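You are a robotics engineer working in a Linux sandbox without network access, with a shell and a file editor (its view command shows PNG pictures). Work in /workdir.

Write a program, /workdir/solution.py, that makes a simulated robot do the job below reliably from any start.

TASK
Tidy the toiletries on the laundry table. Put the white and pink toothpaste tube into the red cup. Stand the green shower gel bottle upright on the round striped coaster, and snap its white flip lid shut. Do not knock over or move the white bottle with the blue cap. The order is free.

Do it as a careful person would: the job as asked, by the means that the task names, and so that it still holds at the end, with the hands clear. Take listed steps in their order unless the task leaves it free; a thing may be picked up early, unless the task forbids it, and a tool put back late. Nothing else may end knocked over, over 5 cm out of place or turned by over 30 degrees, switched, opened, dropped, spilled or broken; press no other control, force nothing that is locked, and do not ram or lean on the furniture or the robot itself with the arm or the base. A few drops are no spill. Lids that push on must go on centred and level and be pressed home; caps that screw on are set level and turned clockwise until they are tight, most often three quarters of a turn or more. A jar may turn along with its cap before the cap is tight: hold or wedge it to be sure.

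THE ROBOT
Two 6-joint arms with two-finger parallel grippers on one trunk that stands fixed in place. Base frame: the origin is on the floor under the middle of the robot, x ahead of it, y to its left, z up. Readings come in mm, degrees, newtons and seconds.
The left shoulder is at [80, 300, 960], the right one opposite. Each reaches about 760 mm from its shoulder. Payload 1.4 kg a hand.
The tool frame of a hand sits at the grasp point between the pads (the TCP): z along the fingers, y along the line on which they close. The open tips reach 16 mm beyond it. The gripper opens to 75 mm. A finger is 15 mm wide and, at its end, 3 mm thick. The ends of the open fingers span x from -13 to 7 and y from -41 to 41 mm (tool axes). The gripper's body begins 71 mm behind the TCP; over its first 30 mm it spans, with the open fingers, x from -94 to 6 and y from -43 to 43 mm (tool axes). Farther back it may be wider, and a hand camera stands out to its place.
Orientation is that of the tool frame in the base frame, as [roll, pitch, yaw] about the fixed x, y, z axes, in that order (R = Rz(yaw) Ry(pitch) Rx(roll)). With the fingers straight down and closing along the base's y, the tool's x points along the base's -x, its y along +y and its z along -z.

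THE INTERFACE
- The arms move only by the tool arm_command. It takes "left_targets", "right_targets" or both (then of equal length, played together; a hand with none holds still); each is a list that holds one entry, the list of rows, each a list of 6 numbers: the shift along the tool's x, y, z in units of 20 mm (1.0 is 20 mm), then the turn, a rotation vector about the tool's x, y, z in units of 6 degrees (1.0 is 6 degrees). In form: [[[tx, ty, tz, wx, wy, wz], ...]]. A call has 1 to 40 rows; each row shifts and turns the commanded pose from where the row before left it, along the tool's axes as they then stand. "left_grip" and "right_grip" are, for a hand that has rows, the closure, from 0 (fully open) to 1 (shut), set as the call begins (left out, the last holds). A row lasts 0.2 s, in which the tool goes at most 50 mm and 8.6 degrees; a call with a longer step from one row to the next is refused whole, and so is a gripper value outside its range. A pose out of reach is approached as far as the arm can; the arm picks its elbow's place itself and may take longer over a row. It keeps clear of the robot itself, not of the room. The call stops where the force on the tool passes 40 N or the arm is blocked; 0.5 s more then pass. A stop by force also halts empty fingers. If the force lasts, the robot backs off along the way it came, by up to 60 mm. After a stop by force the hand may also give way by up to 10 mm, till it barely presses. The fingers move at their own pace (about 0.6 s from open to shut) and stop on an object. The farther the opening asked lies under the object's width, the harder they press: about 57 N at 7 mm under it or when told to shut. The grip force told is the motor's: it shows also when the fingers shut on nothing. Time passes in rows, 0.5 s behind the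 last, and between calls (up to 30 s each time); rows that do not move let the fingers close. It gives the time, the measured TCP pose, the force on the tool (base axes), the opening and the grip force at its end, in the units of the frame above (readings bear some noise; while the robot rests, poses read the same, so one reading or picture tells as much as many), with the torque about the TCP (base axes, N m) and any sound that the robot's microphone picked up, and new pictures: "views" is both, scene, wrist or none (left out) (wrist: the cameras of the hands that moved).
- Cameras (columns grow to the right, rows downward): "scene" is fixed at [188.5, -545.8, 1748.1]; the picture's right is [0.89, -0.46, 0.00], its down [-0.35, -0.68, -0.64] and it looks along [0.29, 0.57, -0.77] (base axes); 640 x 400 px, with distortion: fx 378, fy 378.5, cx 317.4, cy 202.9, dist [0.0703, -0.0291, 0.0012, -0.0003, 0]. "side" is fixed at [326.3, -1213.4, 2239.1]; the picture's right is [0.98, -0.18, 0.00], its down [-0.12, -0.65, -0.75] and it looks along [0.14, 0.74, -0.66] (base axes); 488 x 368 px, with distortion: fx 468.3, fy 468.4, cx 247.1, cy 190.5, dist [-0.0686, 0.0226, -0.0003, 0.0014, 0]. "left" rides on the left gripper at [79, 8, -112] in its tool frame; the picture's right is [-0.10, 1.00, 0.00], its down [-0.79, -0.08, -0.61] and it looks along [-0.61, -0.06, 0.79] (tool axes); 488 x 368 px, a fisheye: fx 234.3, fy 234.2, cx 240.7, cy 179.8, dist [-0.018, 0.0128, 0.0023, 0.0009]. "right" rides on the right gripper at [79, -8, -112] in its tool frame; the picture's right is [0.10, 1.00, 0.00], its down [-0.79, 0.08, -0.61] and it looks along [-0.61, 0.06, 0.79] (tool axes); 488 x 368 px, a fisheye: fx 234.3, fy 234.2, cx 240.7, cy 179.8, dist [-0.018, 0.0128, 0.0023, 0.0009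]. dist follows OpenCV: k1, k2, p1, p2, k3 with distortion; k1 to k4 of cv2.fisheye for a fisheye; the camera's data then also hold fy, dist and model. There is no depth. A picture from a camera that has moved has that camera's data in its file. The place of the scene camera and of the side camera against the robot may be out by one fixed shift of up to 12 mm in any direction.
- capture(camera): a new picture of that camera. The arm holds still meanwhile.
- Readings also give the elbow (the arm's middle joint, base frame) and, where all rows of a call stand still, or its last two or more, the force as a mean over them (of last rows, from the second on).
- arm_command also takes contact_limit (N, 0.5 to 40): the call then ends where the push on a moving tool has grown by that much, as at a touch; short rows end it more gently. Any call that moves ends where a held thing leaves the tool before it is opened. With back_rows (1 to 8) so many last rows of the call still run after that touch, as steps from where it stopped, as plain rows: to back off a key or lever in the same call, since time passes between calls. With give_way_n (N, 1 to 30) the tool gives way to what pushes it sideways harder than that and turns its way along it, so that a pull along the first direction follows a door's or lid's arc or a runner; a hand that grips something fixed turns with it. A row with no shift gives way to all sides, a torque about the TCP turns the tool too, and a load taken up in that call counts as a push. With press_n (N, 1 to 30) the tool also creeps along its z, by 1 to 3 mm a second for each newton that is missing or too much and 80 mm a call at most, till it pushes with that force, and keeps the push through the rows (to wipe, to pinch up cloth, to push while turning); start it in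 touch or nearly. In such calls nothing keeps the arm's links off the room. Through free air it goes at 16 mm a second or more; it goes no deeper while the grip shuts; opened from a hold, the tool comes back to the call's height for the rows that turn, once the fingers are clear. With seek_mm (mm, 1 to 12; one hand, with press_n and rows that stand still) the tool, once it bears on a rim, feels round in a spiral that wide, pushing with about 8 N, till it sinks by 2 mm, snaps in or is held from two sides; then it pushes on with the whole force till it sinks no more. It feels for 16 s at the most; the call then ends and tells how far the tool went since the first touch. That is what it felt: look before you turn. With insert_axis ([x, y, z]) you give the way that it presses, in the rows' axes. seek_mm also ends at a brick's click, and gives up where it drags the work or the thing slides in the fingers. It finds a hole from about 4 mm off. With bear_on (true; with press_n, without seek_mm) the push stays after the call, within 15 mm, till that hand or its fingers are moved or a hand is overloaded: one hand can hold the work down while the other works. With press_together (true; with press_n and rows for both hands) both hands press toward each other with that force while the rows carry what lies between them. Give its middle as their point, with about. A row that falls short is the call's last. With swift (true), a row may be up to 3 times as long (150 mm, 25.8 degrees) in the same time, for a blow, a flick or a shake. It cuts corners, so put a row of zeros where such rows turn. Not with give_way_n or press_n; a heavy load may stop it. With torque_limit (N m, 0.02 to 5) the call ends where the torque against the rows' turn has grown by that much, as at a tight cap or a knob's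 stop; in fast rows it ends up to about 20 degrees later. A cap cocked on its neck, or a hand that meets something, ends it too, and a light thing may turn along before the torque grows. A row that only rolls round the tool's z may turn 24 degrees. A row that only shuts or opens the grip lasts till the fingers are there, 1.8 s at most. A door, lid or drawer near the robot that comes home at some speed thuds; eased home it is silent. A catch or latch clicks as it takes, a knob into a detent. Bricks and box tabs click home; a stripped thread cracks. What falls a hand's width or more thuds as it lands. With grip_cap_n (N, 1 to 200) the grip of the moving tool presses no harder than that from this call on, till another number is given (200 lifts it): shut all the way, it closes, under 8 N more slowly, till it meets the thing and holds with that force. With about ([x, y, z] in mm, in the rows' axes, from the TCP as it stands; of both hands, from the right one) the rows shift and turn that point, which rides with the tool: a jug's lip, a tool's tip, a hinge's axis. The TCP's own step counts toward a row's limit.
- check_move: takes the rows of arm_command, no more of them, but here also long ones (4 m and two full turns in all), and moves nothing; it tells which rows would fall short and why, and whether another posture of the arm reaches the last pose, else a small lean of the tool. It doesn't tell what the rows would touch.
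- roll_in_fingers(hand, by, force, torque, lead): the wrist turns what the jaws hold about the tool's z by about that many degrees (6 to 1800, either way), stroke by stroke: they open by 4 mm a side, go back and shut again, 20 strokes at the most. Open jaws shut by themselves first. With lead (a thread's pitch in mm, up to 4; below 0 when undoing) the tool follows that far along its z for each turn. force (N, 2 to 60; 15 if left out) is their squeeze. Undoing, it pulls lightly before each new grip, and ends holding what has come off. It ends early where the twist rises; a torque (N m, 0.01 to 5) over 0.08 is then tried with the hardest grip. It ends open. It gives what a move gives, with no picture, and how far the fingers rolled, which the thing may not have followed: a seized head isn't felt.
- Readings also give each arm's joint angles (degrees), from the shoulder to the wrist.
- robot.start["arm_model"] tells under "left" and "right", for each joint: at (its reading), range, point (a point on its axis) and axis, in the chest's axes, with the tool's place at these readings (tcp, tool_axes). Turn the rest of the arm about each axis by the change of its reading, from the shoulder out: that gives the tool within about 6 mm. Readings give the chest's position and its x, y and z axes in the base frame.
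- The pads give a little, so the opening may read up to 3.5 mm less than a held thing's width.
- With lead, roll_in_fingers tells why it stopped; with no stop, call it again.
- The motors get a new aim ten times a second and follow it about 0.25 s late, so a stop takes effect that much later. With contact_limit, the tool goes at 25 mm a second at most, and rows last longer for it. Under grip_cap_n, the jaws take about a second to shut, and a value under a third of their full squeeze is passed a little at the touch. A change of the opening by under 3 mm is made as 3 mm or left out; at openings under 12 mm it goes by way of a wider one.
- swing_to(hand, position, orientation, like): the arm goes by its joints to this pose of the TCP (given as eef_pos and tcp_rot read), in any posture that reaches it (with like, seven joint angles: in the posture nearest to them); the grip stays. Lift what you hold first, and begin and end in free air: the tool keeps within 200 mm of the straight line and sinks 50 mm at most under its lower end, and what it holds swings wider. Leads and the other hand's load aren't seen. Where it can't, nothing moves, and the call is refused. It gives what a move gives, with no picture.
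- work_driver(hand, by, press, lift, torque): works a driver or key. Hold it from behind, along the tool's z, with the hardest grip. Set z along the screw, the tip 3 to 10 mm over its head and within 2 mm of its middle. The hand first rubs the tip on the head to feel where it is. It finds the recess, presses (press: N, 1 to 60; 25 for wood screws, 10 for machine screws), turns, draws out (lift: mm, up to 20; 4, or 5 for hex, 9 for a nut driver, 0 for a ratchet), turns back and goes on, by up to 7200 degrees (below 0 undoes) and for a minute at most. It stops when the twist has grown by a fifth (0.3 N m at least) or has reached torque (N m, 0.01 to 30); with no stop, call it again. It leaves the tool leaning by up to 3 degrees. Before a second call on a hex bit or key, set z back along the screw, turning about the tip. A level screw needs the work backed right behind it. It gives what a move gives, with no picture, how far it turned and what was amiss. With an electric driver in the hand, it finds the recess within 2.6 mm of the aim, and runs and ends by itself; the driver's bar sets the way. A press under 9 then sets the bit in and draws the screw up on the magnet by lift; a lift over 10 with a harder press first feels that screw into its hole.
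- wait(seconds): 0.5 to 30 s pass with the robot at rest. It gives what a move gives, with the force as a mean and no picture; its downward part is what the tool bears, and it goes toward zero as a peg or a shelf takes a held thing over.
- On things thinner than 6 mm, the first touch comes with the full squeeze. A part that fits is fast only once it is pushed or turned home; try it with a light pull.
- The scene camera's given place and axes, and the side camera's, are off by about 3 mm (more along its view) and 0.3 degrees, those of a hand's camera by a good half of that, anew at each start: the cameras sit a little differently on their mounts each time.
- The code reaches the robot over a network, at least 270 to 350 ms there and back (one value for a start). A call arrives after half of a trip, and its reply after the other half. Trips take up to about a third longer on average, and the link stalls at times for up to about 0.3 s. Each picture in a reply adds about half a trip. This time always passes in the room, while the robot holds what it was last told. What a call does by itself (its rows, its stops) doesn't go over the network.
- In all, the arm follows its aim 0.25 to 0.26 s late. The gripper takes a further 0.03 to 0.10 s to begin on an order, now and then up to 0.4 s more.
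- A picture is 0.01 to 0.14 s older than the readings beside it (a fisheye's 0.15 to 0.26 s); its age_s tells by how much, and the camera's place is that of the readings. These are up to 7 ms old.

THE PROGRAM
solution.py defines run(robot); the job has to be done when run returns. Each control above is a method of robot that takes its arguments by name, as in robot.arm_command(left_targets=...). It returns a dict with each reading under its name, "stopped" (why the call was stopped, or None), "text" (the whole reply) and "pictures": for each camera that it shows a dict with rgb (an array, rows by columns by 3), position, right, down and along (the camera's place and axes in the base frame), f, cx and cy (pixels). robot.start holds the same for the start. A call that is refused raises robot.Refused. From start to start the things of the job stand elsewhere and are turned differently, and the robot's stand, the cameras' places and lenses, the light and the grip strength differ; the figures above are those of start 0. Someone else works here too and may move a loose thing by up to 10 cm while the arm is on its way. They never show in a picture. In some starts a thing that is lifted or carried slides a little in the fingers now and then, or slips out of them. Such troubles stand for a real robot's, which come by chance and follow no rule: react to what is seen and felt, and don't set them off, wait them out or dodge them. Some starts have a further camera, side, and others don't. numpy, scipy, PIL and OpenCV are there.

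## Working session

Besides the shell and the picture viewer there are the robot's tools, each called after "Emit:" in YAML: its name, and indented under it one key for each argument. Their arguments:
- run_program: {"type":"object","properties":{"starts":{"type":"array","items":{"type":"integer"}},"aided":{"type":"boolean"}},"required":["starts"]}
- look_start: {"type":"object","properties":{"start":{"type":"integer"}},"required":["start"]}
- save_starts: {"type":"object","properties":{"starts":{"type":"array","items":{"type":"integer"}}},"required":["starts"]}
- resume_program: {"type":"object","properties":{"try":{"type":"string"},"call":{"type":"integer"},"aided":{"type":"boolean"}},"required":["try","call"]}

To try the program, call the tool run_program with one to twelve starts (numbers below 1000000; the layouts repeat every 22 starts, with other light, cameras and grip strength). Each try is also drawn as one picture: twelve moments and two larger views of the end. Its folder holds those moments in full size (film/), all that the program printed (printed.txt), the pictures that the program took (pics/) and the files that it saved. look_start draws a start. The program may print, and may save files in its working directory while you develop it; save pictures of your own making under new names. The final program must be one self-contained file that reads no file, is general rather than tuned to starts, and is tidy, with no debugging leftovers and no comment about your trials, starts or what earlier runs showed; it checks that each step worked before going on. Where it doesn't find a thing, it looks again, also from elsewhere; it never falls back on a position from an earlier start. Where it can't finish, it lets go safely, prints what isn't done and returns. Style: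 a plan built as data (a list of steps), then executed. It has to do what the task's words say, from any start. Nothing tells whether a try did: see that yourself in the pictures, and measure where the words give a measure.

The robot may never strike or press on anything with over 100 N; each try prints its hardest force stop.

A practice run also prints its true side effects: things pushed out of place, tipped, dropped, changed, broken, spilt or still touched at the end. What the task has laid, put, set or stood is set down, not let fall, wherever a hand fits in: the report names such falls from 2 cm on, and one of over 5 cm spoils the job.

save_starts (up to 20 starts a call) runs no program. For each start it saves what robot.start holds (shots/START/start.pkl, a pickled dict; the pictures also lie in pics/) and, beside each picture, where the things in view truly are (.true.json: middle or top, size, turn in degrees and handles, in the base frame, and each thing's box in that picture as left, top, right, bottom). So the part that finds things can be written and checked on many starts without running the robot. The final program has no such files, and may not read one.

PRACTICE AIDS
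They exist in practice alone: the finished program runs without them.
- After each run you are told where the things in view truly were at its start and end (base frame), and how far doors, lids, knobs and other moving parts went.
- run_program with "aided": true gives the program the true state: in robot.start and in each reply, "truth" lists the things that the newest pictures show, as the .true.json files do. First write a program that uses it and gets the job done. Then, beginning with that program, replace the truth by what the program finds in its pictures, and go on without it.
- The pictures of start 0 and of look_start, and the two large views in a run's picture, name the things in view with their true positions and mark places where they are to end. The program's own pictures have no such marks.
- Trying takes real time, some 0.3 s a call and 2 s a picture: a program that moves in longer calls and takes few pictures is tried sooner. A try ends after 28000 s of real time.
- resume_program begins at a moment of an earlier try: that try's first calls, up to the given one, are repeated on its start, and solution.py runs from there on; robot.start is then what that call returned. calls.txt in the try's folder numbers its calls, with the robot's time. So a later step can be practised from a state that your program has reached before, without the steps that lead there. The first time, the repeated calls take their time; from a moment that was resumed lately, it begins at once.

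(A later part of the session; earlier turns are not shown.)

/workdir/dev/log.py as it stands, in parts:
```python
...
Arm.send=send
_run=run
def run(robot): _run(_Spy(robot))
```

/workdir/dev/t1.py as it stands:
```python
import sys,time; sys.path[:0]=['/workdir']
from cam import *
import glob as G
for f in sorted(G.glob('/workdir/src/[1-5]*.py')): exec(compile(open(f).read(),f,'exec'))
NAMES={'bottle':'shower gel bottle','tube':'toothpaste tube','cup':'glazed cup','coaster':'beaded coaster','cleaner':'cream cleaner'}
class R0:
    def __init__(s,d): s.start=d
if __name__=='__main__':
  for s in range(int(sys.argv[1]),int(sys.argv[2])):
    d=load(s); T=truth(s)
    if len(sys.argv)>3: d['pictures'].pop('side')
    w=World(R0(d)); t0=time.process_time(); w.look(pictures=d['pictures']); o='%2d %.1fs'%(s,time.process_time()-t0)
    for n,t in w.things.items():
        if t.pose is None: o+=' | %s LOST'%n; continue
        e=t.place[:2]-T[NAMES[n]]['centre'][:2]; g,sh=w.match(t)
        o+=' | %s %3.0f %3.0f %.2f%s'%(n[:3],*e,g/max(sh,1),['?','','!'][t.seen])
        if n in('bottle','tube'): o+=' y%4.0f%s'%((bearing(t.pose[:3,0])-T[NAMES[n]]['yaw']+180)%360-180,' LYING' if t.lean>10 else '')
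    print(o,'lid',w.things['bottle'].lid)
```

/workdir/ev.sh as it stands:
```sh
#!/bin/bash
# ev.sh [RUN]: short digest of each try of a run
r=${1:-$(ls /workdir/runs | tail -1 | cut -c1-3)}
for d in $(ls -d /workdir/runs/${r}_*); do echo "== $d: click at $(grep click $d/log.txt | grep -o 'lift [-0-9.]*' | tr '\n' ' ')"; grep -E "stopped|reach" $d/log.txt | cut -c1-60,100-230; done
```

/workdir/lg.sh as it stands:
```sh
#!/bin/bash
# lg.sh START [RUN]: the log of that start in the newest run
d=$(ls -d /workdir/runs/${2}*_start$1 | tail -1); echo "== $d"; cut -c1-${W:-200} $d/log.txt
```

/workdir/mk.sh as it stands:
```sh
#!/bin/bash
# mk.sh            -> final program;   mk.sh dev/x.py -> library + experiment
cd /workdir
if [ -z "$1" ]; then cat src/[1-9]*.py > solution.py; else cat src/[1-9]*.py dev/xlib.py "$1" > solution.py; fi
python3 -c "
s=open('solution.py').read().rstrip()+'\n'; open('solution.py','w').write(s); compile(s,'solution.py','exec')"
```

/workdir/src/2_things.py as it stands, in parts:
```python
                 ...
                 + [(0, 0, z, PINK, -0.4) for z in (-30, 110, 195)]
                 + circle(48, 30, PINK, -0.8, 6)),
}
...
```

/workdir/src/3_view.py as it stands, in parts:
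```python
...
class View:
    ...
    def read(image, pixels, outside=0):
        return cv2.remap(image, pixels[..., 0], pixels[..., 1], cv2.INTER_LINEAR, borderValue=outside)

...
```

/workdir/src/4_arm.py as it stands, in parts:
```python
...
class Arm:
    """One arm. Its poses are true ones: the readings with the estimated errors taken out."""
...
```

```bash
cd /workdir && export OPENBLAS_NUM_THREADS=1 && sed -i 's/+ circle(48, 30, PINK, -0.8, 6)),/+ circle(38, 30, PINK, -1.6)),/' src/2_things.py && (python3 dev/t1.py 0 40 > /tmp/a.txt & python3 dev/t1.py 0 40 x > /tmp/b.txt; wait); cut -c1-175 /tmp/a.txt; echo; grep -E "LOST|LYING|\?|!" /tmp/b.txt | cut -c1-175
```

```text
 0 1.5s | cup   1   5 1.40 | cle   3   5 1.07 | bot  -1   5 0.99 y  -2 | coa   1   7 0.93 | tub  -1   3 1.12 y  -0 lid 70
 1 1.9s | cup   4   8 1.04 | cle   5   9 1.08 | bot   4   7 0.90 y  -4 | coa   4   9 1.08 | tub   5   8 1.17 y   1 lid 70
 2 2.2s | cup  -9   5 0.98 | cle -10   3 0.80 | bot  -9   3 1.13 y  -1 | coa  -9   4 1.04 | tub  -7   4 1.19 y   0 lid 70
 3 2.0s | cup   5  -1 0.83 | cle   5  -1 1.07 | bot   4  -2 1.05 y  -1 | coa   5  -1 0.94 | tub   5  -2 0.97 y  -0 lid 70
 4 1.9s | cup   2   5 0.92 | cle   2   6 1.00 | bot   2   5 0.98 y  -0 | coa   2   6 0.92 | tub   3   5 0.98 y  -1 lid 70
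 5 2.3s | cup   0  -2 0.95 | cle   0  -2 1.07 | bot  -1  -3 1.13 y   0 | coa   0  -1 1.10 | tub  -0  -2 1.26 y   0 lid 75
 6 1.4s | cup   7  11 1.14 | cle  10  15 1.06 | bot   5  13 1.17 y   0 | coa   7  15 0.87 | tub   8  10 1.17 y   1 lid 75
 7 2.7s | cup   4   1 0.93 | cle   4   0 1.04 | bot   3  -0 0.73 y   3 | coa   4   1 1.36 | tub   3   0 0.83 y  -0 lid 70
 8 3.3s | cup   6   7 1.09 | cle   6   8 0.94 | bot   5   8 0.98 y  -3 | coa   6   8 0.70 | tub   6   8 0.72 y  -2 lid 70
 9 2.4s | cup  -1   8 1.11 | cle   0   9 1.05 | bot  -1  10 1.11 y  -3 | coa  -1  10 1.22 | tub  -1   8 0.99 y   1 lid 70
10 2.1s | cup   5   5 0.98 | cle   5   6 1.05 | bot   2   5 1.02 y   1 | coa   4   6 0.89 | tub   4   4 0.88 y  -0 lid 65
11 2.4s | cup  -5  11 1.27 | cle  -4  13 1.06 | bot  -7  12 0.66 y  -3 | coa  -6  14 0.86 | tub  -6  10 1.06 y   1 lid 80
12 2.1s | cup  -6  -5 1.23 | cle  -6  -5 1.05 | bot  -6  -6 1.11 y   2 | coa  -6  -5 0.96 | tub  -5  -5 0.96 y  -1 lid 70
13 2.4s | cup   5   4 0.92 | cle   5   3 1.06 | bot   6   3 0.83 y  -1 | coa   6   4 1.17 | tub   5   4 0.91 y  -1 lid 70
14 2.1s | cup  -1   9 1.38 | cle   0  10 1.06 | bot  -2   8 1.20 y   1 | coa  -1  10 1.03 | tub   0   8 1.12 y  -1 lid 70
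15 2.0s | cup  -7   0 0.95 | cle  -7   1 1.00 | bot  -8  -1 0.92 y   6 | coa  -8   1 1.09 | tub  -5  -0 0.97 y  -0 lid 70
16 2.5s | cup   1   6 1.00 | cle   2   6 1.07 | bot  -0   5 0.76 y   4 | coa   0   6 1.08 | tub   2   4 0.87 y  -0 lid 70
17 2.1s | cup  -6   2 0.85 | cle  -5   4 1.03 | bot  -6   3 0.93 y   1 | coa  -6   4 1.26 | tub  -6   1 0.95 y  -0 lid 70
18 2.5s | cup  -7   7 1.02 | cle  -7   7 1.08 | bot  -8   6 0.62 y  -1 | coa  -7   8 1.04 | tub  -6   7 1.00 y   1 lid 75
19 2.2s | cup  12   6 1.11 | cle  13   8 1.05 | bot  11   8 1.09 y   0 | coa  13   8 0.81 | tub  10   6 1.00 y   1 lid 75
20 2.4s | cup  -3  -6 1.18 | cle  -3  -5 1.08 | bot  -4  -6 0.70 y  -5 | coa  -3  -3 0.88 | tub  -4  -5 1.25 y   0 lid 75
21 2.1s | cup   4   2 0.95 | cle   5   2 1.08 | bot   3   2 1.15 y  -0 | coa   4   4 1.07 | tub   4  -0 1.21 y   0 lid 75
22 1.7s | cup  -1  -3 1.20 | cle  -1  -2 1.08 | bot  -2  -3 1.03 y  -3 | coa  -1  -1 1.11 | tub  -1  -3 1.08 y   0 lid 70
23 2.3s | cup  -3   1 1.33 | cle  -3   0 1.08 | bot  -3   0 0.86 y  -5 | coa  -2   2 1.03 | tub  -3   1 1.22 y  -0 lid 70
24 1.8s | cup  -6   6 0.87 | cle  -6   6 1.03 | bot  -6   6 0.98 y  -2 | coa  -6   7 1.32 | tub  -6   5 0.94 y  -0 lid 70
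25 2.2s | cup   9   4 0.90 | cle  10   6 1.08 | bot   7   4 1.10 y   1 | coa   8   6 0.81 | tub  11   3 0.88 y  -0 lid 75
26 1.4s | cup  -6   8 0.85 | cle  -6   8 1.05 | bot  -5   6 0.90 y   1 | coa  -6   8 1.35 | tub  -4   7 0.94 y   1 lid 70
27 1.9s | cup  -3  -6 0.80 | cle  -2  -6 1.05 | bot  -3  -7 0.92 y  -0 | coa  -2  -5 1.00 | tub  -3  -7 0.88 y  -0 lid 65
28 1.5s | cup   1  -4 1.02 | cle   2  -3 1.07 | bot  -1  -3 1.17 y   0 | coa   1  -2 0.92 | tub   1  -4 1.19 y   1 lid 80
29 2.1s | cup  -4  -7 0.98 | cle  -5  -7 1.07 | bot  -5  -8 0.80 y   5 | coa  -5  -7 0.93 | tub  -5  -6 0.97 y  -1 lid 70
30 2.1s | cup  -2   0 1.10 | cle  -2  -0 1.06 | bot  -2   1 1.17 y  -3 | coa  -2   2 1.05 | tub  -2   0 1.14 y  -1 lid 70
31 2.2s | cup  -2   9 1.33 | cle   2  13 1.05 | bot  -2  12 1.13 y  -3 | coa  -2  12 0.80 | tub  -2   9 0.98 y  -1 lid 70
32 1.9s | cup   7   4 1.09 | cle   8   4 1.06 | bot   5   3 0.85 y   0 | coa   7   4 0.81 | tub   7   3 0.83 y   0 lid 75
33 1.9s | cup  -4   9 1.18 | cle  -4   9 1.06 | bot  -5   8 0.78 y  -6 | coa  -4  10 1.15 | tub  -4   9 1.31 y   0 lid 75
34 2.7s | cup  -4  -1 0.91 | cle  -5  -1 1.01 | bot  -4  -1 0.89 y   1 | coa  -4  -1 1.17 | tub  -4  -1 1.22 y   0 lid 70
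35 1.4s | cup   1  -4 1.00 | cle   2  -4 0.71 | bot  -0  -4 1.11 y   1 | coa   1  -4 0.78 | tub   1  -4 0.99 y  -0 lid 70
36 2.2s | cup  -2  -1 0.92 | cle  -2  -1 1.05 | bot  -3  -0 0.92 y  -1 | coa  -1   0 1.25 | tub  -3  -0 0.96 y  -1 lid 70
37 2.4s | cup  -3   7 0.93 | cle  -3   7 1.05 | bot  -3   6 0.75 y  -1 | coa  -3   8 1.13 | tub  -3   6 0.85 y   2 lid 70
38 2.4s | cup   7   0 0.90 | cle   7  -0 1.07 | bot   6  -0 0.76 y   3 | coa   7   1 0.97 | tub   7  -1 0.90 y  -1 lid 70
39 1.5s | cup  -7   6 1.13 | cle  -7   7 1.07 | bot  -7   6 1.04 y  -1 | coa  -7   7 0.91 | tub  -5   7 1.10 y   0 lid 70

13 1.7s | cup   6   4 0.89 | cle   6   2 1.06 | bot   7   4 1.03 y   0 | coaster LOST | tub   5   4 0.87 y 179 lid 70
16 2.0s | cup  -0  15 1.23 | cle   3  15 1.06 | bottle LOST | coa -74 -327 0.82 | tub   1  12 0.95 y  -2 lid None
29 2.8s | cup   1  -7 1.11 | cle   0  -7 1.05 | bot  -1 -10 0.69 y  -4 | coa  -0  -9 0.96 | tube LOST lid 70
34 1.0s | cup -12  -4 0.99 | cleaner LOST | bot -12  -5 1.16 y   2 | coa -13  -5 0.86 | tub -11  -3 1.25 y   0 lid 70
35 0.9s | cup   1  -9 0.94 | cleaner LOST | bot   1 -10 1.23 y   1 | coa   1 -10 0.86 | tub   1  -7 1.07 y  -0 lid 70
38 1.3s | cup  17  -1 1.04 | cle  21  -0 1.08 | bot  16   0 0.64 y  -3 | coaster LOST | tub  17  -2 1.03 y  -3 lid 55
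```

```bash
cd /workdir && ./mk.sh dev/log.py
```

```text
(no output)
```

Emit:
run_program:
  starts: [7,1,5,10]
  aided: true

```text
start 7: the program ran to its end; ended at 183 s after 129 calls; force stops 0; side effects: none; picture: runs/018_start7/film.png
truly, at the start (base frame, mm): toothpaste tube middle [480.0, -182.0, 982.0], turned 28.0 degrees; glazed cup middle [761.0, -111.0, 945.0], turned -70.0 degrees; shower gel bottle middle [493.0, -31.0, 988.0], turned -16.0 degrees; beaded coaster middle [572.0, 203.0, 904.0], turned -177.0 degrees; shower gel bottle flip lid middle [497.0, -15.0, 1097.0], turned to 70.0 degrees (shut 0.0, open 150.0); cream cleaner middle [777.0, 51.0, 1003.0], turned 32.0 degrees; laundry table right drawer middle [566.0, -423.0, 798.0], slid to 0.0 (shut 0.0, open 270.0); laundry table left drawer middle [566.0, 82.0, 798.0], slid to 0.0 (shut 0.0, open 270.0)
truly, at the end (base frame, mm): toothpaste tube middle [763.0, -108.0, 987.0], turned 16.0 degrees; glazed cup middle [761.0, -111.0, 945.0], turned -70.0 degrees; shower gel bottle middle [572.0, 205.0, 996.0], turned 69.0 degrees; beaded coaster middle [572.0, 203.0, 904.0], turned -177.0 degrees; shower gel bottle flip lid middle [572.0, 204.0, 1088.0], turned to -0.0 degrees (shut 0.0, open 150.0); cream cleaner middle [777.0, 51.0, 1003.0], turned 32.0 degrees; fuse box main breaker middle [364.0, 400.0, 1381.0], turned to 28.0 degrees (shut -28.0, open 28.0); fuse box lights breaker middle [390.0, 405.0, 1379.0], turned to 28.0 degrees (shut -28.0, open 28.0); fuse box sockets breaker middle [408.0, 405.0, 1379.0], turned to 28.0 degrees (shut -28.0, open 28.0); fuse box cover middle [480.0, 384.0, 1357.0], turned to -0.0 degrees (shut 0.0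, open 100.0); fuse box oven breaker middle [570.0, 405.0, 1379.0], turned to 28.0 degrees (shut -28.0, open 28.0); spray bottle trigger middle [500.0, -653.0, 1125.0], turned to -0.0 degrees (shut 0.0, open 20.0)
truly, parts that move: shower gel bottle flip lid turns from 0 (shut) to 150 (open) degrees: 70 at the start, -0 to 70 on the way, -0 at the end; laundry table right drawer slides from 0 (shut) to 270 (open) mm: 0 at the start, 0 to 0 on the way, 0 at the end; laundry table left drawer slides from 0 (shut) to 270 (open) mm: 0 at the start, 0 to 0 on the way, 0 at the end; fuse box main breaker turns from -28 (shut) to 28 (open) degrees: 28 at the start, 28 to 28 on the way, 28 at the end; fuse box cover turns from 0 (shut) to 100 (open) degrees: -0 at the start, -0 to -0 on the way, -0 at the end; fuse box lights breaker turns from -28 (shut) to 28 (open) degrees: 28 at the start, 28 to 28 on the way, 28 at the end; fuse box sockets breaker turns from -28 (shut) to 28 (open) degrees: 28 at the start, 28 to 28 on the way, 28 at the end; fuse box oven breaker turns from -28 (shut) to 28 (open) degrees: 28 at the start, 28 to 28 on the way, 28 at the end
All done.

start 1: the program ran to its end; ended at 192 s after 137 calls; force stops 0; side effects: none; picture: runs/018_start1/film.png
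truly, at the start (base frame, mm): toothpaste tube middle [674.0, -72.0, 982.0], turned 103.0 degrees; glazed cup middle [613.0, 58.0, 945.0], turned -27.0 degrees; shower gel bottle middle [473.0, 77.0, 988.0], turned 48.0 degrees; beaded coaster middle [554.0, 329.0, 904.0], turned 37.0 degrees; shower gel bottle flip lid middle [461.0, 88.0, 1097.0], turned to 70.0 degrees (shut 0.0, open 150.0); cream cleaner middle [813.0, 218.0, 1003.0], turned -25.0 degrees; laundry table right drawer middle [566.0, -423.0, 798.0], slid to 0.0 (shut 0.0, open 270.0); laundry table left drawer middle [566.0, 82.0, 798.0], slid to 0.0 (shut 0.0, open 270.0)
truly, at the end (base frame, mm): toothpaste tube middle [610.0, 61.0, 987.0], turned 59.0 degrees; glazed cup middle [613.0, 58.0, 945.0], turned -27.0 degrees; shower gel bottle middle [550.0, 332.0, 996.0], turned 124.0 degrees; beaded coaster middle [554.0, 329.0, 904.0], turned 37.0 degrees; shower gel bottle flip lid middle [550.0, 332.0, 1088.0], turned to -0.0 degrees (shut 0.0, open 150.0); cream cleaner middle [813.0, 218.0, 1003.0], turned -25.0 degrees; fuse box main breaker middle [364.0, 400.0, 1381.0], turned to 28.0 degrees (shut -28.0, open 28.0); fuse box lights breaker middle [390.0, 405.0, 1379.0], turned to 28.0 degrees (shut -28.0, open 28.0); fuse box sockets breaker middle [408.0, 405.0, 1379.0], turned to 28.0 degrees (shut -28.0, open 28.0); fuse box cover middle [480.0, 384.0, 1357.0], turned to -0.0 degrees (shut 0.0, open 100.0); fuse box oven breaker middle [570.0, 405.0, 1379.0], turned to 28.0 degrees (shut -28.0, open 28.0); spray bottle trigger middle [500.0, -653.0, 1125.0], turned to -0.0 degrees (shut 0.0, open 20.0)
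truly, parts that move: shower gel bottle flip lid turns from 0 (shut) to 150 (open) degrees: 70 at the start, -0 to 70 on the way, -0 at the end; laundry table right drawer slides from 0 (shut) to 270 (open) mm: 0 at the start, 0 to 0 on the way, 0 at the end; laundry table left drawer slides from 0 (shut) to 270 (open) mm: 0 at the start, 0 to 0 on the way, 0 at the end; fuse box main breaker turns from -28 (shut) to 28 (open) degrees: 28 at the start, 28 to 28 on the way, 28 at the end; fuse box cover turns from 0 (shut) to 100 (open) degrees: -0 at the start, -0 to -0 on the way, -0 at the end; spray bottle trigger turns from 0 (shut) to 20 (open) degrees: -0 at the start, -0 to -0 on the way, -0 at the end; fuse box lights breaker turns from -28 (shut) to 28 (open) degrees: 28 at the start, 28 to 28 on the way, 28 at the end; fuse box sockets breaker turns from -28 (shut) to 28 (open) degrees: 28 at the start, 28 to 28 on the way, 28 at the end
All done.

start 5: the program ran to its end; ended at 177 s after 124 calls; force stops 0; side effects: none; picture: runs/018_start5/film.png
truly, at the start (base frame, mm): toothpaste tube middle [567.0, -211.0, 982.0], turned 150.0 degrees; glazed cup middle [754.0, -11.0, 945.0], turned -155.0 degrees; shower gel bottle middle [543.0, 108.0, 988.0], turned 171.0 degrees; beaded coaster middle [727.0, 202.0, 904.0], turned 15.0 degrees; shower gel bottle flip lid middle [540.0, 92.0, 1097.0], turned to 70.0 degrees (shut 0.0, open 150.0); cream cleaner middle [933.0, -5.0, 1003.0], turned -20.0 degrees; laundry table right drawer middle [666.0, -373.0, 798.0], slid to 0.0 (shut 0.0, open 270.0); laundry table left drawer middle [666.0, 132.0, 798.0], slid to 0.0 (shut 0.0, open 270.0); spray bottle middle [600.0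, -640.0, 1035.0], turned -90.0 degrees; spray bottle trigger middle [600.0, -603.0, 1125.0], turned to -0.0 degrees (shut 0.0, open 20.0)
truly, at the end (base frame, mm): toothpaste tube middle [762.0, -9.0, 988.0], turned -173.0 degrees; glazed cup middle [754.0, -11.0, 945.0], turned -155.0 degrees; shower gel bottle middle [728.0, 203.0, 996.0], turned 131.0 degrees; beaded coaster middle [727.0, 202.0, 904.0], turned 15.0 degrees; shower gel bottle flip lid middle [729.0, 203.0, 1088.0], turned to -0.0 degrees (shut 0.0, open 150.0); cream cleaner middle [933.0, -5.0, 1003.0], turned -20.0 degrees; fuse box main breaker middle [464.0, 450.0, 1381.0], turned to 28.0 degrees (shut -28.0, open 28.0); fuse box lights breaker middle [490.0, 455.0, 1379.0], turned to 28.0 degrees (shut -28.0, open 28.0); fuse box sockets breaker middle [508.0, 455.0, 1379.0], turned to 28.0 degrees (shut -28.0, open 28.0); fuse box cover middle [580.0, 434.0, 1357.0], turned to -0.0 degrees (shut 0.0, open 100.0)
truly, parts that move: shower gel bottle flip lid turns from 0 (shut) to 150 (open) degrees: 70 at the start, -0 to 70 on the way, -0 at the end; laundry table right drawer slides from 0 (shut) to 270 (open) mm: 0 at the start, 0 to 0 on the way, 0 at the end; laundry table left drawer slides from 0 (shut) to 270 (open) mm: 0 at the start, 0 to 0 on the way, 0 at the end; spray bottle trigger turns from 0 (shut) to 20 (open) degrees: -0 at the start, -0 to -0 on the way, -0 at the end; fuse box main breaker turns from -28 (shut) to 28 (open) degrees: 28 at the start, 28 to 28 on the way, 28 at the end; fuse box cover turns from 0 (shut) to 100 (open) degrees: -0 at the start, -0 to -0 on the way, -0 at the end; fuse box lights breaker turns from -28 (shut) to 28 (open) degrees: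 28 at the start, 28 to 28 on the way, 28 at the end; fuse box sockets breaker turns from -28 (shut) to 28 (open) degrees: 28 at the start, 28 to 28 on the way, 28 at the end
All done.

start 10: the program ran to its end; ended at 184 s after 128 calls; force stops 0; side effects: none; picture: runs/018_start10/film.png
truly, at the start (base frame, mm): toothpaste tube middle [623.0, -370.0, 982.0], turned -175.0 degrees; glazed cup middle [801.0, -210.0, 945.0], turned -140.0 degrees; shower gel bottle middle [534.0, -62.0, 988.0], turned 146.0 degrees; beaded coaster middle [684.0, 69.0, 904.0], turned 56.0 degrees; shower gel bottle flip lid middle [525.0, -76.0, 1097.0], turned to 70.0 degrees (shut 0.0, open 150.0); cream cleaner middle [880.0, 23.0, 1003.0], turned -25.0 degrees; laundry table right drawer middle [566.0, -323.0, 798.0], slid to 0.0 (shut 0.0, open 270.0); laundry table left drawer middle [566.0, 182.0, 798.0], slid to 0.0 (shut 0.0, open 270.0); spray bottle middle [500.0, -590.0, 1035.0], turned -90.0 degrees
truly, at the end (base frame, mm): toothpaste tube middle [803.0, -209.0, 987.0], turned -174.0 degrees; glazed cup middle [801.0, -210.0, 945.0], turned -140.0 degrees; shower gel bottle middle [682.0, 69.0, 996.0], turned 111.0 degrees; beaded coaster middle [684.0, 69.0, 904.0], turned 56.0 degrees; shower gel bottle flip lid middle [682.0, 69.0, 1088.0], turned to -0.0 degrees (shut 0.0, open 150.0); cream cleaner middle [880.0, 23.0, 1003.0], turned -25.0 degrees; fuse box main breaker middle [364.0, 500.0, 1381.0], turned to 28.0 degrees (shut -28.0, open 28.0); spray bottle trigger middle [500.0, -553.0, 1125.0], turned to -0.0 degrees (shut 0.0, open 20.0); fuse box sockets breaker middle [408.0, 505.0, 1379.0], turned to 28.0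 degrees (shut -28.0, open 28.0); fuse box cover middle [480.0, 484.0, 1357.0], turned to -0.0 degrees (shut 0.0, open 100.0); spray bottle middle [500.0, -590.0, 1035.0], turned -90.0 degrees
truly, parts that move: shower gel bottle flip lid turns from 0 (shut) to 150 (open) degrees: 70 at the start, -0 to 70 on the way, -0 at the end; laundry table right drawer slides from 0 (shut) to 270 (open) mm: 0 at the start, 0 to 0 on the way, 0 at the end; laundry table left drawer slides from 0 (shut) to 270 (open) mm: 0 at the start, 0 to 0 on the way, 0 at the end; fuse box cover turns from 0 (shut) to 100 (open) degrees: -0 at the start, -0 to -0 on the way, -0 at the end; spray bottle trigger turns from 0 (shut) to 20 (open) degrees: -0 at the start, -0 to -0 on the way, -0 at the end; fuse box sockets breaker turns from -28 (shut) to 28 (open) degrees: 28 at the start, 28 to 28 on the way, 28 at the end; fuse box main breaker turns from -28 (shut) to 28 (open) degrees: 28 at the start, 28 to 28 on the way, 28 at the end; fuse box lights breaker turns from -28 (shut) to 28 (open) degrees: 28 at the start, 28 to 28 on the way, 28 at the end
All done.
```

```bash
cd /workdir && W=190 ./lg.sh 7; ./ev.sh
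```

```text
== /workdir/runs/018_start7
LOOK0 #2  3.6s | cup 4 1 -1 | cle 4 0 -0 | bot 3 0 -0 l0/0 | coa 4 1 0 | tub 3 -0 0 l0/0 | lid 70/70.0
   l#3 t9 travel n10 [ 260  300 1129] e [ 0. -0. -1.] 0.3 lift 0 Fz -0.7 op 74.9 0.0  
   r#4 t12 travel n9 [ 261 -301 1131] e [ 1. -1.  1.] 0.6 lift 0 Fz -2.0 op 74.9 0.1  
LOOK1 #8 lr 1.9s | cup 3 -0 -1 | cle 2 -0 -0 | bot 1 -0 -1 l0/0 | coa 2 0 0 | tub 2 -1 0 l0/0 | lid 70/70.0
   l#9 t18 travel n9 [ 429  102 1128] e [-0. -2.  1.] 0.2 lift 0 Fz 0.0 op 0.0 45.5  
LOOK2 #12 l 0.7s | cup 1 -1 -1 | cle 1 -1 -0 | bot 1 -1 -1 l0/0 | coa 1 -0 0 | tub 1 -1 1 l0/0 | lid 70/70.0
   l#13 t22 travel n4 [ 498   20 1134] e [-1. -1.  2.] 0.6 lift 0 Fz -2.3 op 0.0 45.4  
LOOK3 #16 l 0.7s | cup 1 -0 -1 | cle 1 -1 -0 | bot 1 -1 -1 l0/0 | coa 1 -0 0 | tub 1 -0 1 l0/0 | lid 70/70.0
   l#17 t26 settle n1 [ 499   20 1134] e [ 1. -2.  3.] 0.6 lift 0 Fz 1.6 op 0.0 45.4  
   l#18 t27 settle n1 [ 499   20 1130] e [ 1. -2. -1.] 0.5 lift 0 Fz 1.7 op 0.0 45.0  
   l#19 t28 settle n1 [ 499   21 1126] e [ 1. -0. -5.] 0.6 lift 0 Fz 1.4 op 0.0 44.8  
   l#20 t32 fold_lid n7 [ 481  -34 1106] e [-1.  0.  4.] 0.3 lift 0 Fz 1.6 op 0.0 45.3  
   l#21 t33 settle n1 [ 481  -35 1102] e [-1. -1.  0.] 0.2 lift 0 Fz 1.5 op 0.0 45.4  
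   l#22 t34 fold_lid n1 [ 483  -33 1129] e [1. 1. 1.] 0.2 lift 0 Fz -3.8 op 0.0 45.3  
LOOK4 #25 l 0.7s | cup 2 -0 -1 | cle 2 -1 -0 | bot 1 -0 -1 l0/0 | coa 2 -0 0 | tub 1 -0 1 l0/0 | lid 5/5.3
   l#26 t39 travel n4 [ 486  -36 1122] e [ 0.  1. -2.] 0.4 lift 0 Fz 0.4 op 0.0 45.7  
LOOK5 #29 l 0.7s | cup 1 0 -0 | cle 1 0 -0 | bot 1 0 -1 l0/0 | coa 1 0 0 | tub 1 0 1 l0/0 | lid 5/5.3
   l#30 t44 travel n5 [ 492  -40 1121] e [1. 1. 1.] 0.5 lift 0 Fz -3.0 op 0.0 45.4  
LOOK6 #33 l 0.7s | cup 1 0 -0 | cle 1 -0 -0 | bot 1 -0 -1 l0/0 | coa 1 0 0 | tub 1 0 1 l0/0 | lid 5/5.3
   l#34 t48 settle n1 [ 492  -40 1122] e [1. 1. 3.] 0.9 lift 0 Fz -1.6 op 0.0 45.0  
   l#35 t49 settle n1 [ 493  -41 1120] e [ 2. -1.  0.] 0.3 lift 0 Fz 3.1 op 0.0 45.4  
   l#36 t51 press_lid n1 [ 494  -41 1097] e [ 3. -1. -5.] 0.6 lift 0 Fz 2.6 op 0.0 45.6  
   l#37 t52 settle n1 [ 493  -41 1102] e [ 1. -0. -1.] 0.3 lift 0 Fz 1.3 op 0.0 45.5  
   l#38 t53 press_lid n1 [ 492  -41 1096] e [ 1. -0.  2.] 0.8 lift 0 Fz 0.9 op 0.0 45.5  
   l#39 t55 press_lid n1 [ 493  -41 1094] e [ 1. -0. -0.] 0.4 lift -3 Fz 3.6 op 0.0 45.1  B[493, -31, 988] y-16 tilt 0 T[480, -182, 982] y28 tilt 0 lid 4.5 
   l#40 t56 press_lid n1 [ 492  -41 1093] e [ 1. -0. -2.] 0.4 lift -6 Fz 6.1 op 0.0 45.4  B[493, -31, 988] y-16 tilt 0 T[480, -182, 982] y28 tilt 0 lid 4.1 
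   l#41 t58 press_lid n1 [ 493  -40 1092] e [ 2.  1. -3.] 0.6 lift -8 Fz 7.8 op 0.0 45.6  B[493, -31, 988] y-16 tilt 0 T[480, -182, 982] y28 tilt 0 lid 3.9 
   l#42 t60 press_lid n1 [ 493  -41 1088] e [ 2. -0. -6.] 1.3 lift -10 Fz 11.0 op 0.0 45.1  B[493, -31, 988] y-16 tilt 0 T[480, -182, 982] y28 tilt 0 lid -0.0 heard: click
   l#43 t62 press_lid n1 [ 492  -41 1094] e [ 1.  0. -0.] 0.1 lift 0 Fz -2.1 op 0.0 44.9  
   l#44 t64 press_lid n1 [ 490  -39 1122] e [-1.  2.  3.] 0.2 lift 0 Fz -2.3 op 0.0 45.3  
LOOK7 #47 l 0.5s | cup 1 0 -0 | cle 1 -0 -0 | bot 1 -0 -1 l0/0 | coa 1 0 0 | tub 1 0 1 l0/0 | lid 0/-0.0
   l#48 t69 travel n6 [ 476   18 1075] e [ 0. -0. -5.] 0.8 lift 0 Fz 0.7 op 74.9 0.1  
LOOK8 #51 l 0.5s | cup 1 0 -0 | cle 1 0 -0 | bot 1 -0 -1 l0/0 | coa 1 0 0 | tub 1 0 1 l0/0 | lid 0/-0.0
   l#52 t72 settle n1 [ 477   17 1080] e [ 1. -1.  0.] 0.4 lift 0 Fz 1.7 op 74.9 0.0  
   l#53 t74 take_up n1 [ 486  -16 1064] e [-3. -0. -0.] 0.3 lift 0 Fz -1.9 op 74.9 0.1  
   l#54 t76 take_up n1 [ 494  -38 1054] e [-2.  0. -0.] 0.3 lift 0 Fz -2.2 op 74.9 0.0  
   l#55 t77 settle n1 [ 497  -38 1056] e [ 1. -0.  2.] 0.3 lift 0 Fz -0.3 op 74.9 0.1  
   l#57 t82 take_up n1 [ 498  -37 1083] e [-0.  1.  2.] 0.2 lift 2 Fz -3.0 op 37.1 41.8  B[492, -30, 1014] y-16 tilt 0 lid 0.0 
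LOOK9 #61 l 1.4s | cup 1 1 -0 | cle 1 0 -0 | bot 2 2 1 l2/0 | coa 1 1 0 | tub 1 1 1 l0/0 | lid 0/0.0
   l#62 t89 travel n10 [ 555  124 1078] e [ 1.  1. -9.] 1.4 lift 2 Fz -5.0 op 37.1 41.6  B[543, 125, 1010] y40 tilt 3 lid 0.0 
LOOK10 #66 l 1.3s | cup 2 0 -0 | cle 2 -0 -0 | bot 0 1 -0 l3/3 | coa 2 0 0 | tub 2 0 1 l0/0 | lid 0/0.0
   l#67 t96 travel n8 [ 581  208 1088] e [-1.  2. -2.] 0.3 lift 2 Fz -6.9 op 37.1 42.1  B[572, 207, 1021] y70 tilt 0 lid 0.0 
LOOK11 #71 l 1.3s | cup 2 0 -0 | cle 2 -0 -0 | bot 1 -1 -1 l1/0 | coa 1 0 0 | tub 2 0 1 l0/0 | lid 0/0.0
   l#72 t102 settle n1 [ 583  207 1091] e [2. 0. 1.] 0.6 lift 2 Fz -3.2 op 37.1 41.5  B[574, 206, 1022] y70 tilt 0 lid 0.0 
   l#73 t103 settle n1 [ 582  207 1090] e [ 2.  0. -0.] 0.6 lift 2 Fz -1.0 op 37.1 41.8  B[574, 205, 1020] y70 tilt 0 lid 0.0 
   l#74 t104 settle n1 [ 581  207 1083] e [ 1. -0. -7.] 0.6 lift 2 Fz -0.7 op 37.1 41.6  B[572, 205, 1013] y70 tilt 0 lid 0.0 
   l#75 t106 set_down n1 [ 581  207 1072] e [-0. -0. -2.] 0.9 lift 2 Fz -0.5 op 37.1 41.8  B[572, 206, 1002] y70 tilt 0 lid 0.0 
   l#76 t108 set_down n1 [ 581  206 1063] e [ 1. -1. -0.] 0.7 lift 0 Fz 3.6 op 37.1 41.7  B[573, 205, 996] y69 tilt 0 lid 0.0 
   l#77 t109 let_go n0 [ 581  206 1063] e [0. 0. 0.] 0.0 lift 0 Fz 0.5 op 37.1 41.3  B[573, 205, 996] y69 tilt 0 lid 0.0 
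   l#79 t113 let_go n1 [ 525  189 1091] e [ 2. -1. -1.] 0.5 lift 0 Fz 3.0 op 74.9 0.0  
LOOK12 #82 l 0.5s | cup 2 0 -0 | cle 1 -0 -0 | bot 1 -2 -0 l0/0 | coa 2 0 0 | tub 2 0 1 l0/0 | lid 0/-0.0
   l#83 t119 travel n11 [ 261  301 1130] e [ 1.  1. -0.] 0.3 lift 0 Fz -1.6 op 74.9 0.0  
   r#84 t120 travel n4 [ 343 -258 1087] e [-1.  1.  0.] 0.4 lift 0 Fz 4.2 op 74.9 0.1  
LOOK13 #87 r 0.5s | cup 1 0 -0 | cle 1 -0 -0 | bot 1 -1 -0 l0/0 | coa 1 0 0 | tub 1 0 1 l0/0 | lid 0/-0.0
   r#88 t124 travel n4 [ 425 -215 1033] e [-1. -1. -0.] 0.3 lift 0 Fz 1.8 op 74.9 0.1  
LOOK14 #91 r 0.6s | cup 1 0 -0 | cle 1 -0 -0 | bot 1 -1 -0 l0/0 | coa 1 0 0 | tub 1 0 1 l0/0 | lid 0/-0.0
   r#92 t128 take_up n1 [ 458 -194 1024] e [-1.  0. -3.] 0.8 lift 0 Fz 0.2 op 74.9 0.1  
   r#93 t130 settle n1 [ 459 -194 1027] e [-0.  0. -1.] 0.3 lift 0 Fz -1.6 op 74.9 0.0  
   r#94 t132 take_up n1 [ 480 -181 1021] e [-1.  1. -3.] 0.4 lift 0 Fz 0.4 op 74.9 0.0  
   r#95 t133 settle n1 [ 482 -181 1026] e [1. 1. 2.] 0.2 lift 0 Fz 1.1 op 74.9 0.0  
   r#96 t134 settle n1 [ 482 -182 1026] e [1. 0. 2.] 0.3 lift 0 Fz 1.0 op 74.9 0.0  
   r#97 t135 settle n1 [ 482 -182 1026] e [ 2. -0.  2.] 0.4 lift 0 Fz 1.4 op 74.9 0.0  
   r#99 t143 take_up n1 [ 482 -181 1043] e [-1.  0. -8.] 1.1 lift 1 Fz -3.5 op 15.0 12.5  T[479, -181, 999] y30 tilt 1 lid -0.0 
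LOOK15 #103 r 1.0s | cup 0 0 -0 | cle 1 -1 -0 | bot 1 -1 -0 l0/0 | coa 1 0 0 | tub 0 -1 -0 l1/1 | lid 0/-0.0
   r#104 t150 travel n9 [ 629 -146 1108] e [-1. -1. -3.] 0.8 lift 1 Fz -2.4 op 15.0 13.2  T[629, -146, 1064] y20 tilt 5 lid -0.0 
LOOK16 #108 r 1.1s | cup 1 0 -0 | cle 0 -0 -0 | bot 1 -1 -0 l0/0 | coa 1 0 0 | tub 1 -0 -0 l5/5 | lid 0/-0.0
   r#109 t156 travel n7 [ 740 -116 1141] e [ 0. -0.  5.] 0.3 lift 1 Fz 1.5 op 15.0 12.8  T[742, -116, 1099] y16 tilt 8 lid -0.0 
LOOK17 #113 r 1.0s | cup 1 0 -0 | cle 1 -1 -0 | bot 0 -1 -0 l0/0 | coa 1 0 0 | tub 1 0 -1 l7/7 | lid 0/-0.0
   r#114 t162 settle n1 [ 741 -116 1125] e [  2.   0. -12.] 1.3 lift 1 Fz -4.8 op 15.0 13.2  T[742, -115, 1081] y15 tilt 7 lid -0.0 
   r#115 t163 settle n1 [ 741 -116 1126] e [  1.   0. -11.] 1.4 lift 1 Fz -2.5 op 15.0 12.7  T[742, -115, 1082] y15 tilt 7 lid -0.0 
   r#116 t164 settle n1 [ 741 -116 1128] e [ 2.  1. -8.] 0.7 lift 1 Fz -3.5 op 15.0 13.1  T[742, -114, 1084] y16 tilt 7 lid -0.0 
   r#117 t167 set_down n1 [ 753 -113 1041] e [-0. -0. -1.] 0.6 lift 1 Fz 1.8 op 15.0 13.2  T[755, -111, 998] y15 tilt 7 lid -0.0 
   r#118 t169 set_down n1 [ 752 -112 1031] e [-2.  0. -1.] 0.9 lift 0 Fz 0.4 op 15.0 13.3  T[753, -111, 989] y16 tilt 7 lid -0.0 
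   r#119 t170 let_go n0 [ 752 -112 1031] e [0. 0. 0.] 0.0 lift 0 Fz 0.5 op 15.0 12.9  T[754, -111, 989] y16 tilt 7 lid -0.0 
   r#121 t175 let_go n1 [ 690 -130 1029] e [ 1. -1. -7.] 0.9 lift 0 Fz -0.1 op 54.9 0.0  
LOOK18 #124 r 0.5s | cup 0 0 -0 | cle 0 -1 -0 | bot 0 -1 -0 l0/0 | coa 1 -0 0 | tub -0 -1 0 l4/0 | lid 0/-0.0
   r#125 t181 travel n16 [ 259 -299 1127] e [-1.  1. -3.] 0.6 lift 0 Fz -2.5 op 54.9 0.1  
LOOK19 #129 lr 5.0s | cup 0 -0 -0 | cle 0 -1 -0 | bot 0 -1 -0 l0/0 | coa 1 -0 0 | tub? 1 -0 0 l3/0 | lid 0/-0.0
== /workdir/runs/018_start1: click at lift -20 
== /workdir/runs/018_start10: click at lift -18 
== /workdir/runs/018_start5: click at lift -10 
== /workdir/runs/018_start7: click at lift -10 
```

View /workdir/runs/018_start7/film.png

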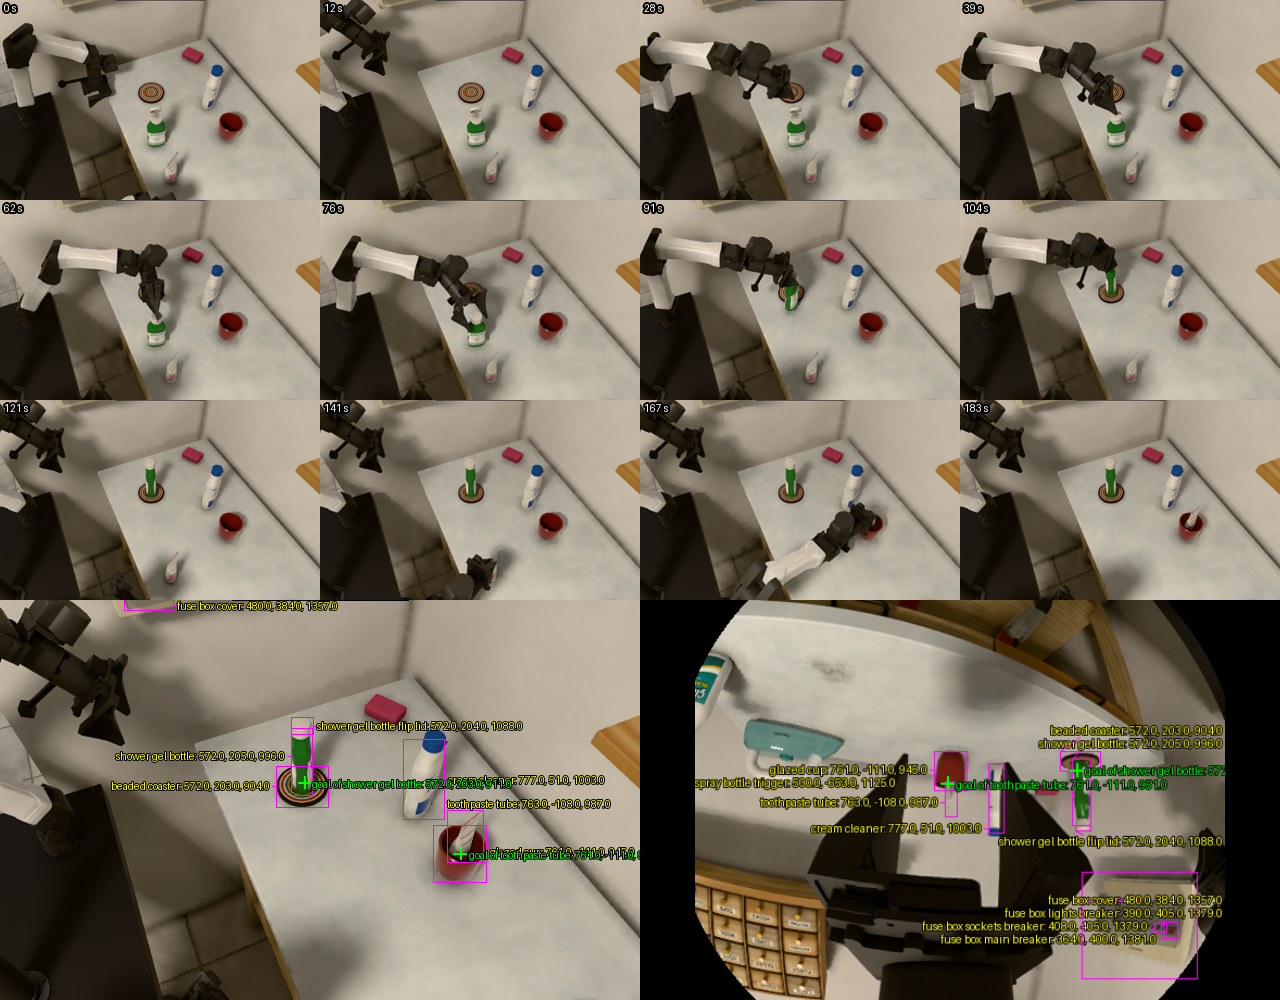

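```bash
cd /workdir && python3 - <<'E'
p='dev/log.py'; s=open(p).read()
s=s.replace("""_run=run
""","""_play=Arm.play
_plays=[]
def play(a,aims,*p,**k):
    c0,r0=a.command,a.reading
    st=_play(a,aims,*p,**k)
    _plays.append(dict(side=a.side,n=a.robot.n,c0=c0,r0=r0,aims=np.array(aims),c=a.command,r=a.reading,st=st,held=a.held and a.held.name,lift=a.lift,F=a.reply[a.side+'_wrist_force'],q=a.reply.get(a.side+'_joint angles')))
    pickle.dump(_plays,open('plays.pkl','wb'))
    return st
Arm.play=play
_run=run
""")
open(p,'w').write(s)
E
./mk.sh dev/log.py
```

```text
(no output)
```

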